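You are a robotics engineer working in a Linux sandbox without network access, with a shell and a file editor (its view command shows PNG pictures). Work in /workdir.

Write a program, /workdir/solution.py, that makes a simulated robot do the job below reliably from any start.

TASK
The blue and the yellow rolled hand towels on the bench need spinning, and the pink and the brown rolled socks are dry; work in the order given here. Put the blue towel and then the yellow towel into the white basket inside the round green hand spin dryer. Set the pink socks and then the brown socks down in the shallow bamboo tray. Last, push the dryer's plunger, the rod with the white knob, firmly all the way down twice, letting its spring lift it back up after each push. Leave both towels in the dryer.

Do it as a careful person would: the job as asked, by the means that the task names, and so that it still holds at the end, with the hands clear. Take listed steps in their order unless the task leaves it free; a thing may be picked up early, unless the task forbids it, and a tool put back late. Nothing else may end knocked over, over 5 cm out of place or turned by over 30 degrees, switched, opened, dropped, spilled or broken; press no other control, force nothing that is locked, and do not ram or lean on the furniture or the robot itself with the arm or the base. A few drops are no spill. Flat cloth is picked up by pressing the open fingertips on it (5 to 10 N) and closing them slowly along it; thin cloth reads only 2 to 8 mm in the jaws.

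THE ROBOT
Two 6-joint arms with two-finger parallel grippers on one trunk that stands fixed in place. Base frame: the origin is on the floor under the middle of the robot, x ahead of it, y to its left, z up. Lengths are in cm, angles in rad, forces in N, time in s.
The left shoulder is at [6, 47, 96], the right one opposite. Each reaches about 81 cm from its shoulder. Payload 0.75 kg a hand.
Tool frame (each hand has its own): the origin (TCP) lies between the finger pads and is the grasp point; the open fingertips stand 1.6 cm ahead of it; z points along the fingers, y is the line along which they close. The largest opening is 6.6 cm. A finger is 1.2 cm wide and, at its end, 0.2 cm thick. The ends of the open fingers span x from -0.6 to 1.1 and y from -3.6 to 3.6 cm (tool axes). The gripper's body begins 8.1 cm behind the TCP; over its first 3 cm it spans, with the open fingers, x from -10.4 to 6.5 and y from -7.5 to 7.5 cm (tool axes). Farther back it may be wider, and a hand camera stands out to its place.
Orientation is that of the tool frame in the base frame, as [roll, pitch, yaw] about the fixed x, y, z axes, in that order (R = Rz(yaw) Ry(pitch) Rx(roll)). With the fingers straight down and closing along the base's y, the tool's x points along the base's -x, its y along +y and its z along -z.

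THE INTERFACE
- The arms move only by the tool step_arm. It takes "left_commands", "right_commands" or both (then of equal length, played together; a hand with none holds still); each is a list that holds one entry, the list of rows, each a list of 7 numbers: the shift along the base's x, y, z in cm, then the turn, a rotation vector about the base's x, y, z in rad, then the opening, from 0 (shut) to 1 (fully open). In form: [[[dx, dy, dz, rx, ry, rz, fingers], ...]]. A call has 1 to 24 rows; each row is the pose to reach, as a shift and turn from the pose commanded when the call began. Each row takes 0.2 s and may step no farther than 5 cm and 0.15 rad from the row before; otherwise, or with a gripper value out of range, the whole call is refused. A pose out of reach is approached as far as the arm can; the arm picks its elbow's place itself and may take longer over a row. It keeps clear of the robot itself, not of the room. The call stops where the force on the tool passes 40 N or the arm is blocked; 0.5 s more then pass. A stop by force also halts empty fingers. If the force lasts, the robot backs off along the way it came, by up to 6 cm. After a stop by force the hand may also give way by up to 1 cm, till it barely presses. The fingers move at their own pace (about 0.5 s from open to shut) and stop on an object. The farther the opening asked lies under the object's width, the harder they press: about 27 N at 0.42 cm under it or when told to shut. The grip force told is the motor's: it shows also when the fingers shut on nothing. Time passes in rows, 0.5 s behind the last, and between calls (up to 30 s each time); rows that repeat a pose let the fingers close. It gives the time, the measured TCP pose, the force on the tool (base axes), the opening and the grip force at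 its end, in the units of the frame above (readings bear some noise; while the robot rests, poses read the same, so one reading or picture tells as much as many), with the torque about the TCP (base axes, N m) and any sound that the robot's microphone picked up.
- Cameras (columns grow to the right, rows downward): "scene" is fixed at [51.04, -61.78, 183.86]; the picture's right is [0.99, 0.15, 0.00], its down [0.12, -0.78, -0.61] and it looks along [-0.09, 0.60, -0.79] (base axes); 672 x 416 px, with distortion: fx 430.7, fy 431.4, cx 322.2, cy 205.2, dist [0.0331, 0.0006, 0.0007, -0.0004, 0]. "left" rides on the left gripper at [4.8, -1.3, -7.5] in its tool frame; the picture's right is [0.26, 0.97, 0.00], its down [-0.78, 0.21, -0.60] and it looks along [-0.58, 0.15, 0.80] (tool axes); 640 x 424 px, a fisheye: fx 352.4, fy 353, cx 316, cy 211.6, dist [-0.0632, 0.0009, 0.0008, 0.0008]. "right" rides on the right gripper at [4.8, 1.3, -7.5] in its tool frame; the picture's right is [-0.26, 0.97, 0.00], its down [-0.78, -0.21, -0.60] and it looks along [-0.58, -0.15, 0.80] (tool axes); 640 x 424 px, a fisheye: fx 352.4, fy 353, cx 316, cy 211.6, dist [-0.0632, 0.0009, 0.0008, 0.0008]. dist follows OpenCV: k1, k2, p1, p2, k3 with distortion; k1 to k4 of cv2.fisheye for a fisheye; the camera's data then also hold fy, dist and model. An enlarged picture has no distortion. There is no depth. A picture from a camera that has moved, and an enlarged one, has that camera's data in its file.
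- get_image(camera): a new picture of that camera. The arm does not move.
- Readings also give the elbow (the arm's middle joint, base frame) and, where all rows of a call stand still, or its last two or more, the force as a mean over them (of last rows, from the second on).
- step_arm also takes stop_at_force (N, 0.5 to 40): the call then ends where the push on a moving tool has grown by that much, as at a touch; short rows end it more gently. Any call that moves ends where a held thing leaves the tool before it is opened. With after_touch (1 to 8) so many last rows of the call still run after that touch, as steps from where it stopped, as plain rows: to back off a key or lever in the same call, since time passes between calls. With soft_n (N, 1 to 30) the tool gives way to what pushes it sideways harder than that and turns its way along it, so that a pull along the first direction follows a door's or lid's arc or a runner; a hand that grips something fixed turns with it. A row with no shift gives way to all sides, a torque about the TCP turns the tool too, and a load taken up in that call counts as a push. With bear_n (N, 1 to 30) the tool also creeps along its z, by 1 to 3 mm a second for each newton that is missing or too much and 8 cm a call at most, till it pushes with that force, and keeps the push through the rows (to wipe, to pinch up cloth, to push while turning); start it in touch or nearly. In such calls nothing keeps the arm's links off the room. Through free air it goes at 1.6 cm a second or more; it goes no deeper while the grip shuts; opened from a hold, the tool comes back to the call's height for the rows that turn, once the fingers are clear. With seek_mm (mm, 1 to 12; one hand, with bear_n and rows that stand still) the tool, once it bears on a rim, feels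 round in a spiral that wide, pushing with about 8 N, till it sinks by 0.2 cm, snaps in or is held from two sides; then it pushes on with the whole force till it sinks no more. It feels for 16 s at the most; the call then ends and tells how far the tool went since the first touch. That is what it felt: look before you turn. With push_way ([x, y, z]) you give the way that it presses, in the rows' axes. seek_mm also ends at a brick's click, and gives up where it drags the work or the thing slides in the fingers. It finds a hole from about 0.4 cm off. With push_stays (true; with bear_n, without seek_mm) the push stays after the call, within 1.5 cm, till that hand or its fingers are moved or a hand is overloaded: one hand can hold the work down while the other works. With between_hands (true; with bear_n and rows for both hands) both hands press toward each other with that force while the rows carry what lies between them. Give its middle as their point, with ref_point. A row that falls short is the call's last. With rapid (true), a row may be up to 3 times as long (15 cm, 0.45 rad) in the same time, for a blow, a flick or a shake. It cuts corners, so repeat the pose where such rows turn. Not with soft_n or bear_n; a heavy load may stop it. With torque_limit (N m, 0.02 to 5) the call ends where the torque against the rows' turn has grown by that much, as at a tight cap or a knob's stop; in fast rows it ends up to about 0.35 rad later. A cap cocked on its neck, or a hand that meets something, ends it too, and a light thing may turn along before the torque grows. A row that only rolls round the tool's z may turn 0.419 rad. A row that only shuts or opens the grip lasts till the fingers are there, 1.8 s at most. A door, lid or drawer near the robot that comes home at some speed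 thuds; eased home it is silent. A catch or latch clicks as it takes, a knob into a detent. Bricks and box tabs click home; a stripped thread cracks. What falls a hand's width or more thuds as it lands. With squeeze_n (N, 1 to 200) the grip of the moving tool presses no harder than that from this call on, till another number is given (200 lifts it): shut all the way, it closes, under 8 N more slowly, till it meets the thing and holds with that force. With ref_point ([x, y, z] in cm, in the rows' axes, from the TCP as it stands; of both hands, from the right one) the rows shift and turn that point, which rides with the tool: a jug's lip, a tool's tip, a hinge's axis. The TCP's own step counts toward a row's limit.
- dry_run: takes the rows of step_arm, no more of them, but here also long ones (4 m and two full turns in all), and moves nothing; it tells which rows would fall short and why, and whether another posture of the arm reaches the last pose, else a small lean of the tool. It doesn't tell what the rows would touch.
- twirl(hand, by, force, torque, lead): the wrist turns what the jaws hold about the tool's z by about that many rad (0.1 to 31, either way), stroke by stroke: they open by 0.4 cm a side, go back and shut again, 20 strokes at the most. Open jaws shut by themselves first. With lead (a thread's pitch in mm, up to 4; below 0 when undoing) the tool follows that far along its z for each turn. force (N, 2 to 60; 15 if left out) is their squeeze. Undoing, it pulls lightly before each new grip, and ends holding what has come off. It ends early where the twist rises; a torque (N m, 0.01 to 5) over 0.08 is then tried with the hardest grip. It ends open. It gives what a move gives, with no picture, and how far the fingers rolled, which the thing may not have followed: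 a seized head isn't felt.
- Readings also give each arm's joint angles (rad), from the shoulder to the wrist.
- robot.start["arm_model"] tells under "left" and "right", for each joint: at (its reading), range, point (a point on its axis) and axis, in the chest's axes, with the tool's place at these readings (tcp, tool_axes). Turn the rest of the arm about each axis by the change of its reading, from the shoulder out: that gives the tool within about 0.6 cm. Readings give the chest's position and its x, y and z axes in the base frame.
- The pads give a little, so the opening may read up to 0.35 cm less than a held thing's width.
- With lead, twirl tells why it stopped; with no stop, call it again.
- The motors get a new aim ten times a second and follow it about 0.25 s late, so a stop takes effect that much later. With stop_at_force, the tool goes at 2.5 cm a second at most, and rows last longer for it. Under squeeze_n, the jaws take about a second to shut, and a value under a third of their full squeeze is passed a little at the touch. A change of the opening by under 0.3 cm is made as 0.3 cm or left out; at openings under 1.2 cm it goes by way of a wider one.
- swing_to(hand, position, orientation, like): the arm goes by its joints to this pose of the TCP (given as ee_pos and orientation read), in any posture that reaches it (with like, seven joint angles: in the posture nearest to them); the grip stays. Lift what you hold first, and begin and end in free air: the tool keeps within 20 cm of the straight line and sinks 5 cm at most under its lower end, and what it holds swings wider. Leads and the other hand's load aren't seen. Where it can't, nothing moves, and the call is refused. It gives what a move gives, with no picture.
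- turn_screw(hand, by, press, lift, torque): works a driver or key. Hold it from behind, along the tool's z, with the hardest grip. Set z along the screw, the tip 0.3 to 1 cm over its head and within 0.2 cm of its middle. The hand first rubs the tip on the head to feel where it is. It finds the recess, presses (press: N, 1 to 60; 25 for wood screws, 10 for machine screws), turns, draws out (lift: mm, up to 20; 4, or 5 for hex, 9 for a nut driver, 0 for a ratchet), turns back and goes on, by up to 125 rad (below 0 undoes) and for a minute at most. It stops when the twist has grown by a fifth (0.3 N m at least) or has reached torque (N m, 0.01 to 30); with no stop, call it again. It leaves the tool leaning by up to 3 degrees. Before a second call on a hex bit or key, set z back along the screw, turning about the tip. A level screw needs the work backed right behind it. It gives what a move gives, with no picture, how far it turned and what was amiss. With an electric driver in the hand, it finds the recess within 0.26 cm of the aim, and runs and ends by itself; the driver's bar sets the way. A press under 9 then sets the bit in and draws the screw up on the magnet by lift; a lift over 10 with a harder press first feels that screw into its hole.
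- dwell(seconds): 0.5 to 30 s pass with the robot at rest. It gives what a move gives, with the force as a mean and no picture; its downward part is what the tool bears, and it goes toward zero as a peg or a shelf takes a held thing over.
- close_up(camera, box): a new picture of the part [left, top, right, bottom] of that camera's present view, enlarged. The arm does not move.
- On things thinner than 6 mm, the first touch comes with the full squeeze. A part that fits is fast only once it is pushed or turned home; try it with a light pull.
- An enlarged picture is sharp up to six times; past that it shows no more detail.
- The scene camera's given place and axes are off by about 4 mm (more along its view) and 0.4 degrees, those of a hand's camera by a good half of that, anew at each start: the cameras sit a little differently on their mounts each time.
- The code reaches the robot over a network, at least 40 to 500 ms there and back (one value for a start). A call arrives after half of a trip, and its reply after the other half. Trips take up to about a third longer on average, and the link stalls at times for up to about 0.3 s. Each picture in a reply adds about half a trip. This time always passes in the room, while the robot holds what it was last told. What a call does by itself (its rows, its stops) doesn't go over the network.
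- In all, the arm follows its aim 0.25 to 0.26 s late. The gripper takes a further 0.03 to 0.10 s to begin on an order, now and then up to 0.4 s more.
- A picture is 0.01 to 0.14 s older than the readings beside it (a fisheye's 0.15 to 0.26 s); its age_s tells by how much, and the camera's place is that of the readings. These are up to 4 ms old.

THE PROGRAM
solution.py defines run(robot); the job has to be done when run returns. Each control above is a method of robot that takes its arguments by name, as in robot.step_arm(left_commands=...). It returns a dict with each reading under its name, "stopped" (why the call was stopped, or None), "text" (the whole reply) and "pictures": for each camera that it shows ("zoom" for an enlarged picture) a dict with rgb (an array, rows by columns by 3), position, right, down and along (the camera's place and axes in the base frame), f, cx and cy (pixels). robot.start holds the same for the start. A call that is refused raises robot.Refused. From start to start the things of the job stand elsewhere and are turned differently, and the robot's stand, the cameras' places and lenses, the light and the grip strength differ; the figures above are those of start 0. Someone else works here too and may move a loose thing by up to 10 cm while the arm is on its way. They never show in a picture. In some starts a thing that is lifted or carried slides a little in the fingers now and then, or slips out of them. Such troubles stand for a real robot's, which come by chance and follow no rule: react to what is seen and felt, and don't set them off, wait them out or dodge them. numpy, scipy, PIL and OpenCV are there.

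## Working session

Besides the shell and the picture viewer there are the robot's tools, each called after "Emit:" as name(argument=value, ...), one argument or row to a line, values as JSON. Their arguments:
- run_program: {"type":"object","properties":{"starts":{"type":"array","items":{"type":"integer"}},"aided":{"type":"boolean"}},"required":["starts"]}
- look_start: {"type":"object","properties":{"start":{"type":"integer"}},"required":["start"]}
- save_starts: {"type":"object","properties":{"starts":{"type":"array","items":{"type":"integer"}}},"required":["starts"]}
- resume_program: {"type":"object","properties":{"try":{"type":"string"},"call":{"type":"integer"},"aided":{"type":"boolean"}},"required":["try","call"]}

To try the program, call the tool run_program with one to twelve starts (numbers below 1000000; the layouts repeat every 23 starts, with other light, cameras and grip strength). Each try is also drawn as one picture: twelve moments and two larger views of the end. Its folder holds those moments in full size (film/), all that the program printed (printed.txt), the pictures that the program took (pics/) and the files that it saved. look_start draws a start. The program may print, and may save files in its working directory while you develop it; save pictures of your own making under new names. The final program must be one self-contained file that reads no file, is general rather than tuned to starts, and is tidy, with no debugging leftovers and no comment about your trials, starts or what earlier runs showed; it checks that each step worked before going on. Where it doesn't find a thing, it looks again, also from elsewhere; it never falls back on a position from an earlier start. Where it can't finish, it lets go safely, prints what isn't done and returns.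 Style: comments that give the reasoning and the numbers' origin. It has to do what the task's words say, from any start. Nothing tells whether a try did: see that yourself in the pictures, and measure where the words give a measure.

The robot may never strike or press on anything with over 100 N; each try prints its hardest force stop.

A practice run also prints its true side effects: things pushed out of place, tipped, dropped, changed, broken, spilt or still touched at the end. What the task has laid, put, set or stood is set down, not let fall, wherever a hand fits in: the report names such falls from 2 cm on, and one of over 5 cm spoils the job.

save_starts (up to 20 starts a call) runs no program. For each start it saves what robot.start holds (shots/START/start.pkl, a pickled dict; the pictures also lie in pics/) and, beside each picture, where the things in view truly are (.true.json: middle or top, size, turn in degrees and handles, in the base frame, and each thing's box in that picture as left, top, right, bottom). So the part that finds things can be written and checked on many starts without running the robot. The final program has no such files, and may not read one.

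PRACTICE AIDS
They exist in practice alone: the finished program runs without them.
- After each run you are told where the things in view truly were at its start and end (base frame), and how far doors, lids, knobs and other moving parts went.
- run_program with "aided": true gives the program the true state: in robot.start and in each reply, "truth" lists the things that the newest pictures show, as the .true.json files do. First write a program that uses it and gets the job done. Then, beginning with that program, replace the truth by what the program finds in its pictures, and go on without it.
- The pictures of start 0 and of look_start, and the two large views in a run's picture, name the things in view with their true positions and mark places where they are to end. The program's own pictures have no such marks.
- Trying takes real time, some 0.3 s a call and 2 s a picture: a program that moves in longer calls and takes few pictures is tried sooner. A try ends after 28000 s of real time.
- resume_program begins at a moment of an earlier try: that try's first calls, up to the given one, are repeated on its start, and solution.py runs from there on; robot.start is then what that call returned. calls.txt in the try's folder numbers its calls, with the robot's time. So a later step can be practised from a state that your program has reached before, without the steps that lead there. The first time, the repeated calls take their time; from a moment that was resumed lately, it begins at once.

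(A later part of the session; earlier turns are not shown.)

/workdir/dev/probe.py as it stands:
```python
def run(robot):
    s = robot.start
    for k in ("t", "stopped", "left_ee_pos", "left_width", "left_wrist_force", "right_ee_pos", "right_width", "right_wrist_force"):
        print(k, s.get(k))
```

Emit:
resume_program(
  try="043_start326",
  call=133,
)

```text
start 326: the program ran to its end; ended at 222 s after 0 calls; force stops 2, the hardest at 40 N; side effects: spinner plunger is still touched; picture: runs/045_start326/film.png
truly, at the start (base frame, cm): rolled hand towel middle [36.9, 6.8, 87.1], turned 110.0 degrees; hand spin dryer middle [40.5, -21.3, 95.0], turned -90.0 degrees; rolled hand towel middle [59.3, 6.6, 87.1], turned 63.0 degrees; rolled sock pair middle [32.2, 17.3, 87.7], turned -39.0 degrees; bamboo tray top [52.0, 25.0, 85.4], turned -90.0 degrees; rolled sock pair middle [34.2, 37.7, 87.7], turned 124.0 degrees; spinner plunger middle [40.5, -36.5, 105.5], slid to -0.0 (shut 0.0, open 7.0); hand spinner basket middle [40.5, -20.0, 94.7], turned to -0.0 degrees (shut 0.0, open 360.0); bamboo tray middle [52.0, 25.0, 85.9], turned -90.0 degrees
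truly, at the end (base frame, cm): rolled hand towel middle [35.1, -21.8, 92.2]; hand spin dryer middle [40.5, -21.3, 95.0], turned -90.0 degrees; rolled hand towel middle [45.8, -19.9, 92.1]; rolled sock pair middle [53.1, 29.4, 88.3]; rolled sock pair middle [52.0, 22.0, 88.3]; spinner plunger middle [40.6, -36.5, 99.5], slid to 5.97 (shut 0.0, open 7.0); hand spinner basket middle [40.5, -20.0, 94.7], turned to 35207.5 degrees (shut 0.0, open 360.0); ironing pad middle [67.0, -45.0, 85.6], turned -90.0 degrees; handkerchief middle [67.4, -45.3, 86.3], its own corners [[55.4, -34.5, 86.5], [56.1, -56.1, 86.4], [78.2, -55.4, 86.3], [77.2, -34.0, 86.9]], 100% lying open; bamboo tray middle [52.0, 25.0, 85.9], turned -90.0 degrees
truly, parts that move: spinner plunger slides from 0 (shut) to 70 (open) mm: -0 at the start, -0 to 70 on the way, 59.7 at the end; hand spinner basket turns from 0 (shut) to 360 (open) degrees: -0 at the start, -0 to 35207.5 on the way, 35207.5 at the end
t 221.7
stopped stopped in row 2 (right hand): the force on the tool passed its limit at 40 N (the readings are from after the stop); the commanded pose is now the measured one
left_ee_pos [29.65, 47.25, 115.87]
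left_width 6.45
left_wrist_force [0.3, 0.8, -0.9]
right_ee_pos [40.44, -37.36, 103.34]
right_width 0.0
right_wrist_force [-9.9, -2.4, 13.4]
```

Emit:
resume_program(
  try="043_start330",
  call=118,
)

```text
start 330: the program ran to its end; ended at 226 s after 0 calls; force stops 1, the hardest at 40 N; side effects: spinner plunger is still touched; picture: runs/046_start330/film.png
truly, at the start (base frame, cm): rolled hand towel middle [33.9, 4.2, 87.1], turned -77.0 degrees; hand spin dryer middle [40.5, -21.3, 95.0], turned -90.0 degrees; rolled hand towel middle [52.0, 6.0, 87.1], turned -159.0 degrees; rolled sock pair middle [33.9, 14.4, 87.7], turned -94.0 degrees; bamboo tray top [52.0, 25.0, 85.4], turned -90.0 degrees; rolled sock pair middle [38.6, 24.6, 87.7], turned -20.0 degrees; spinner plunger middle [40.5, -36.5, 105.5], slid to -0.0 (shut 0.0, open 7.0); hand spinner basket middle [40.5, -20.0, 94.7], turned to -0.0 degrees (shut 0.0, open 360.0); bamboo tray middle [52.0, 25.0, 85.9], turned -90.0 degrees
truly, at the end (base frame, cm): rolled hand towel middle [35.9, -16.7, 92.1]; hand spin dryer middle [40.5, -21.3, 95.0], turned -90.0 degrees; rolled hand towel middle [42.3, -25.4, 92.1]; rolled sock pair middle [52.5, 30.6, 88.3]; rolled sock pair middle [52.6, 22.9, 88.3]; spinner plunger middle [40.5, -36.5, 99.8], slid to 5.75 (shut 0.0, open 7.0); hand spinner basket middle [40.5, -20.0, 94.7], turned to 18053.4 degrees (shut 0.0, open 360.0); ironing pad middle [67.0, -45.0, 85.6], turned -90.0 degrees; handkerchief middle [67.4, -45.3, 86.3], its own corners [[55.4, -34.5, 86.5], [56.1, -56.1, 86.4], [78.2, -55.4, 86.3], [77.2, -34.0, 86.9]], 100% lying open; bamboo tray middle [52.0, 25.0, 85.9], turned -90.0 degrees
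truly, parts that move: spinner plunger slides from 0 (shut) to 70 (open) mm: -0 at the start, -0 to 70 on the way, 57.5 at the end; hand spinner basket turns from 0 (shut) to 360 (open) degrees: -0 at the start, -0.1 to 18053.4 on the way, 18053.4 at the end; hot towel cabinet door turns from 0 (shut) to 100 (open) degrees: 0 at the start, 0 to 0 on the way, 0 at the end; ultrasonic cleaner lid turns from 0 (shut) to 105 (open) degrees: -0 at the start, -0 to -0 on the way, -0 at the end
t 225.4
stopped stopped in row 2 (right hand): the force on the tool passed its limit at 40 N (the readings are from after the stop); the commanded pose is now the measured one
left_ee_pos [29.61, 47.2, 115.8]
left_width 6.5
left_wrist_force [0.1, -0.5, 0.5]
right_ee_pos [40.53, -37.58, 103.34]
right_width 0.07
right_wrist_force [-4.8, -2.4, 16.6]
```

Emit:
resume_program(
  try="043_start331",
  call=108,
)

```text
start 331: the program ran to its end; ended at 175 s after 0 calls; force stops 1, the hardest at 40 N; side effects: spinner plunger is still touched; picture: runs/047_start331/film.png
truly, at the start (base frame, cm): rolled hand towel middle [34.5, -5.1, 87.1], turned 91.0 degrees; hand spin dryer middle [40.5, -31.3, 95.0], turned -90.0 degrees; rolled hand towel middle [54.1, -4.1, 87.1], turned 120.0 degrees; rolled sock pair middle [37.2, 6.0, 87.7], turned 91.0 degrees; bamboo tray top [52.0, 15.0, 85.4], turned -90.0 degrees; rolled sock pair middle [38.1, 17.9, 87.7], turned -62.0 degrees; spinner plunger middle [40.5, -46.5, 105.5], slid to -0.0 (shut 0.0, open 7.0); hand spinner basket middle [40.5, -30.0, 94.7], turned to -0.0 degrees (shut 0.0, open 360.0)
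truly, at the end (base frame, cm): rolled hand towel middle [39.2, -35.6, 92.1]; hand spin dryer middle [40.5, -31.3, 95.0], turned -90.0 degrees; rolled hand towel middle [41.8, -24.5, 92.1]; rolled sock pair middle [52.6, 19.8, 88.3]; rolled sock pair middle [52.0, 11.3, 88.3]; spinner plunger middle [40.5, -46.5, 99.5], slid to 5.96 (shut 0.0, open 7.0); hand spinner basket middle [40.5, -30.0, 94.7], turned to 16617.7 degrees (shut 0.0, open 360.0); ironing pad middle [67.0, -55.0, 85.6], turned -90.0 degrees; handkerchief middle [67.4, -55.3, 86.3], its own corners [[55.4, -44.5, 86.5], [56.1, -66.1, 86.4], [78.2, -65.4, 86.3], [77.2, -44.0, 86.9]], 100% lying open
truly, parts that move: spinner plunger slides from 0 (shut) to 70 (open) mm: -0 at the start, -0 to 70 on the way, 59.6 at the end; hand spinner basket turns from 0 (shut) to 360 (open) degrees: -0 at the start, -0.5 to 16617.7 on the way, 16617.7 at the end; hot towel cabinet door turns from 0 (shut) to 100 (open) degrees: 0 at the start, 0 to 0 on the way, 0 at the end; ultrasonic cleaner start button slides from 0 (shut) to 3 (open) mm: -0 at the start, -0 to -0 on the way, -0 at the end; ultrasonic cleaner lid turns from 0 (shut) to 105 (open) degrees: -0 at the start, -0 to -0 on the way, -0 at the end
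t 175.1
stopped stopped in row 2 (right hand): the force on the tool passed its limit at 40 N (the readings are from after the stop); the commanded pose is now the measured one
left_ee_pos [29.52, 47.19, 115.81]
left_width 6.5
left_wrist_force [-2.1, -1.4, -1.3]
right_ee_pos [40.53, -47.23, 103.19]
right_width 0.0
right_wrist_force [-6.9, -0.1, 13.0]
```

Emit:
resume_program(
  try="042_start315",
  call=35,
)

```text
start 315: the program ran to its end; ended at 66 s after 0 calls; force stops 0; side effects: none; picture: runs/048_start315/film.png
truly, at the start (base frame, cm): rolled hand towel middle [44.2, 11.7, 87.1], turned -3.0 degrees; hand spin dryer middle [55.5, -16.3, 95.0], turned -90.0 degrees; rolled hand towel middle [62.5, 11.0, 87.1], turned -88.0 degrees; rolled sock pair middle [51.5, 28.7, 87.7], turned 66.0 degrees; bamboo tray top [67.0, 30.0, 85.4], turned -90.0 degrees; rolled sock pair middle [47.0, 39.5, 87.7], turned -172.0 degrees; spinner plunger middle [55.5, -31.5, 105.5], slid to -0.0 (shut 0.0, open 7.0)
truly, at the end (base frame, cm): rolled hand towel middle [58.3, -16.5, 92.1]; hand spin dryer middle [55.5, -16.3, 95.0], turned -90.0 degrees; rolled hand towel middle [53.6, 11.0, 87.2]; rolled sock pair middle [51.5, 28.7, 87.7], turned 66.0 degrees; bamboo tray top [67.0, 30.0, 85.4], turned -90.0 degrees; rolled sock pair middle [47.0, 39.5, 87.7], turned -172.0 degrees; spinner plunger middle [55.5, -31.5, 105.5], slid to -0.0 (shut 0.0, open 7.0); bamboo tray middle [67.0, 30.0, 85.9], turned -90.0 degrees; hand spinner basket middle [55.5, -15.0, 94.7], turned to -1.6 degrees (shut 0.0, open 360.0); hot towel cabinet switch middle [93.7, 20.0, 87.8], turned to -10.0 degrees (shut -10.0, open 10.0); hot towel cabinet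 door middle [93.0, 29.8, 99.3], turned to 0.0 degrees (shut 0.0, open 100.0); ultrasonic cleaner start button middle [98.6, -9.5, 94.8], slid to -0.0 (shut 0.0, open 0.3); ultrasonic cleaner middle [104.8, -3.0, 90.7], turned -90.0 degrees
truly, parts that move: spinner plunger slides from 0 (shut) to 70 (open) mm: -0 at the start, -0 to -0 on the way, -0 at the end; hand spinner basket turns from 0 (shut) to 360 (open) degrees: -0 at the start, -1.6 to 5.4 on the way, -1.6 at the end; ultrasonic cleaner start button slides from 0 (shut) to 3 (open) mm: -0 at the start, -0 to -0 on the way, -0 at the end; hot towel cabinet door turns from 0 (shut) to 100 (open) degrees: 0 at the start, 0 to 0 on the way, 0 at the end; hot towel cabinet switch turns from -10 (shut) to 10 (open) degrees: -10 at the start, -10 to -10 on the way, -10 at the end
t 66.4
stopped None
left_ee_pos [62.92, 11.22, 91.77]
left_width 5.18
left_wrist_force [-0.3, -0.2, -8.2]
right_ee_pos [29.9, -47.0, 115.84]
right_width 6.6
right_wrist_force [4.1, 0.4, 1.7]
```

```bash
cd /workdir; cp solution.py dev/probe.py; cp dev/solution_final.py solution.py; cmp solution.py runs/043_start335/solution.py && echo "final restored"
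```

```text
final restored
```

```bash
cd /workdir; cp dev/probe.py solution.py; echo probe in
```

```text
probe in
```

Emit:
resume_program(
  try="042_start315",
  call=32,
)

```text
start 315: the program ran to its end; ended at 61 s after 0 calls; force stops 0; side effects: none; picture: runs/049_start315/film.png
truly, at the start (base frame, cm): rolled hand towel middle [44.2, 11.7, 87.1], turned -3.0 degrees; hand spin dryer middle [55.5, -16.3, 95.0], turned -90.0 degrees; rolled hand towel middle [62.5, 11.0, 87.1], turned -88.0 degrees; rolled sock pair middle [51.5, 28.7, 87.7], turned 66.0 degrees; bamboo tray top [67.0, 30.0, 85.4], turned -90.0 degrees; rolled sock pair middle [47.0, 39.5, 87.7], turned -172.0 degrees; spinner plunger middle [55.5, -31.5, 105.5], slid to -0.0 (shut 0.0, open 7.0)
truly, at the end (base frame, cm): rolled hand towel middle [58.3, -16.5, 92.1]; hand spin dryer middle [55.5, -16.3, 95.0], turned -90.0 degrees; rolled hand towel middle [53.9, 11.3, 87.1], turned -88.0 degrees; rolled sock pair middle [51.5, 28.7, 87.7], turned 66.0 degrees; bamboo tray top [67.0, 30.0, 85.4], turned -90.0 degrees; rolled sock pair middle [47.0, 39.5, 87.7], turned -172.0 degrees; spinner plunger middle [55.5, -31.5, 105.5], slid to -0.0 (shut 0.0, open 7.0); bamboo tray middle [67.0, 30.0, 85.9], turned -90.0 degrees; hand spinner basket middle [55.5, -15.0, 94.7], turned to -1.6 degrees (shut 0.0, open 360.0); hot towel cabinet switch middle [93.7, 20.0, 87.8], turned to -10.0 degrees (shut -10.0, open 10.0); hot towel cabinet door middle [93.0, 29.8, 99.3], turned to 0.0 degrees (shut 0.0, open 100.0); ultrasonic cleaner start button middle [98.6, -9.5, 94.8], slid to -0.0 (shut 0.0, open 0.3); ultrasonic cleaner middle [104.8,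 -3.0, 90.7], turned -90.0 degrees
truly, parts that move: spinner plunger slides from 0 (shut) to 70 (open) mm: -0 at the start, -0 to -0 on the way, -0 at the end; hand spinner basket turns from 0 (shut) to 360 (open) degrees: -0 at the start, -1.6 to 5.4 on the way, -1.6 at the end; ultrasonic cleaner start button slides from 0 (shut) to 3 (open) mm: -0 at the start, -0 to -0 on the way, -0 at the end; hot towel cabinet door turns from 0 (shut) to 100 (open) degrees: 0 at the start, 0 to 0 on the way, 0 at the end; hot towel cabinet switch turns from -10 (shut) to 10 (open) degrees: -10 at the start, -10 to -10 on the way, -10 at the end
t 60.9
stopped None
left_ee_pos [62.71, 11.11, 87.33]
left_width 6.6
left_wrist_force [-21.1, 16.9, 0.3]
right_ee_pos [29.94, -46.98, 115.82]
right_width 6.6
right_wrist_force [5.2, 0.6, 2.4]
```

Emit:
resume_program(
  try="042_start315",
  call=33,
)

```text
start 315: the program ran to its end; ended at 64 s after 0 calls; force stops 0; side effects: hot roll is still touched; picture: runs/050_start315/film.png
truly, at the start (base frame, cm): rolled hand towel middle [44.2, 11.7, 87.1], turned -3.0 degrees; hand spin dryer middle [55.5, -16.3, 95.0], turned -90.0 degrees; rolled hand towel middle [62.5, 11.0, 87.1], turned -88.0 degrees; rolled sock pair middle [51.5, 28.7, 87.7], turned 66.0 degrees; bamboo tray top [67.0, 30.0, 85.4], turned -90.0 degrees; rolled sock pair middle [47.0, 39.5, 87.7], turned -172.0 degrees; spinner plunger middle [55.5, -31.5, 105.5], slid to -0.0 (shut 0.0, open 7.0)
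truly, at the end (base frame, cm): rolled hand towel middle [58.3, -16.5, 92.1]; hand spin dryer middle [55.5, -16.3, 95.0], turned -90.0 degrees; rolled hand towel middle [53.6, 10.8, 87.2]; rolled sock pair middle [51.5, 28.7, 87.7], turned 66.0 degrees; bamboo tray top [67.0, 30.0, 85.4], turned -90.0 degrees; rolled sock pair middle [47.0, 39.5, 87.7], turned -172.0 degrees; spinner plunger middle [55.5, -31.5, 105.5], slid to -0.0 (shut 0.0, open 7.0); bamboo tray middle [67.0, 30.0, 85.9], turned -90.0 degrees; hand spinner basket middle [55.5, -15.0, 94.7], turned to -1.6 degrees (shut 0.0, open 360.0); hot towel cabinet switch middle [93.7, 20.0, 87.8], turned to -10.0 degrees (shut -10.0, open 10.0); hot towel cabinet door middle [93.0, 29.8, 99.3], turned to 0.0 degrees (shut 0.0, open 100.0); ultrasonic cleaner start button middle [98.6, -9.5, 94.8], slid to -0.0 (shut 0.0, open 0.3); ultrasonic cleaner middle [104.8, -3.0, 90.7], turned -90.0 degrees
truly, parts that move: spinner plunger slides from 0 (shut) to 70 (open) mm: -0 at the start, -0 to -0 on the way, -0 at the end; hand spinner basket turns from 0 (shut) to 360 (open) degrees: -1.6 at the start, -1.6 to -1.6 on the way, -1.6 at the end; hot towel cabinet switch turns from -10 (shut) to 10 (open) degrees: -10 at the start, -10 to -10 on the way, -10 at the end; hot towel cabinet door turns from 0 (shut) to 100 (open) degrees: 0 at the start, 0 to 0 on the way, 0 at the end; ultrasonic cleaner start button slides from 0 (shut) to 3 (open) mm: -0 at the start, -0 to -0 on the way, -0 at the end
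t 63.7
stopped None
left_ee_pos [62.83, 11.23, 87.32]
left_width 0.0
left_wrist_force [-8.5, 6.6, 2.5]
right_ee_pos [29.9, -46.98, 115.84]
right_width 6.6
right_wrist_force [5.0, 0.4, 1.9]
```

Emit:
resume_program(
  try="042_start315",
  call=34,
)

```text
start 315: the program ran to its end; ended at 65 s after 0 calls; force stops 0; side effects: none; picture: runs/051_start315/film.png
truly, at the start (base frame, cm): rolled hand towel middle [44.2, 11.7, 87.1], turned -3.0 degrees; hand spin dryer middle [55.5, -16.3, 95.0], turned -90.0 degrees; rolled hand towel middle [62.5, 11.0, 87.1], turned -88.0 degrees; rolled sock pair middle [51.5, 28.7, 87.7], turned 66.0 degrees; bamboo tray top [67.0, 30.0, 85.4], turned -90.0 degrees; rolled sock pair middle [47.0, 39.5, 87.7], turned -172.0 degrees; spinner plunger middle [55.5, -31.5, 105.5], slid to -0.0 (shut 0.0, open 7.0)
truly, at the end (base frame, cm): rolled hand towel middle [58.3, -16.5, 92.1]; hand spin dryer middle [55.5, -16.3, 95.0], turned -90.0 degrees; rolled hand towel middle [53.6, 11.0, 87.2]; rolled sock pair middle [51.5, 28.7, 87.7], turned 66.0 degrees; bamboo tray top [67.0, 30.0, 85.4], turned -90.0 degrees; rolled sock pair middle [47.0, 39.5, 87.7], turned -172.0 degrees; spinner plunger middle [55.5, -31.5, 105.5], slid to -0.0 (shut 0.0, open 7.0); bamboo tray middle [67.0, 30.0, 85.9], turned -90.0 degrees; hand spinner basket middle [55.5, -15.0, 94.7], turned to -1.6 degrees (shut 0.0, open 360.0); hot towel cabinet switch middle [93.7, 20.0, 87.8], turned to -10.0 degrees (shut -10.0, open 10.0); hot towel cabinet door middle [93.0, 29.8, 99.3], turned to 0.0 degrees (shut 0.0, open 100.0); ultrasonic cleaner start button middle [98.6, -9.5, 94.8], slid to -0.0 (shut 0.0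, open 0.3); ultrasonic cleaner middle [104.8, -3.0, 90.7], turned -90.0 degrees
truly, parts that move: spinner plunger slides from 0 (shut) to 70 (open) mm: -0 at the start, -0 to -0 on the way, -0 at the end; hand spinner basket turns from 0 (shut) to 360 (open) degrees: -1.6 at the start, -1.6 to -1.6 on the way, -1.6 at the end; hot towel cabinet switch turns from -10 (shut) to 10 (open) degrees: -10 at the start, -10 to -10 on the way, -10 at the end; hot towel cabinet door turns from 0 (shut) to 100 (open) degrees: 0 at the start, 0 to 0 on the way, 0 at the end; ultrasonic cleaner start button slides from 0 (shut) to 3 (open) mm: -0 at the start, -0 to -0 on the way, -0 at the end
t 64.8
stopped None
left_ee_pos [62.79, 11.24, 87.28]
left_width 5.18
left_wrist_force [-7.1, 4.8, 2.3]
right_ee_pos [29.89, -46.99, 115.84]
right_width 6.6
right_wrist_force [4.8, 0.3, 1.8]
```

```bash
cd /workdir; cp dev/solution_final.py solution.py; cmp solution.py runs/043_start335/solution.py && echo "final restored"
```

```text
final restored
```

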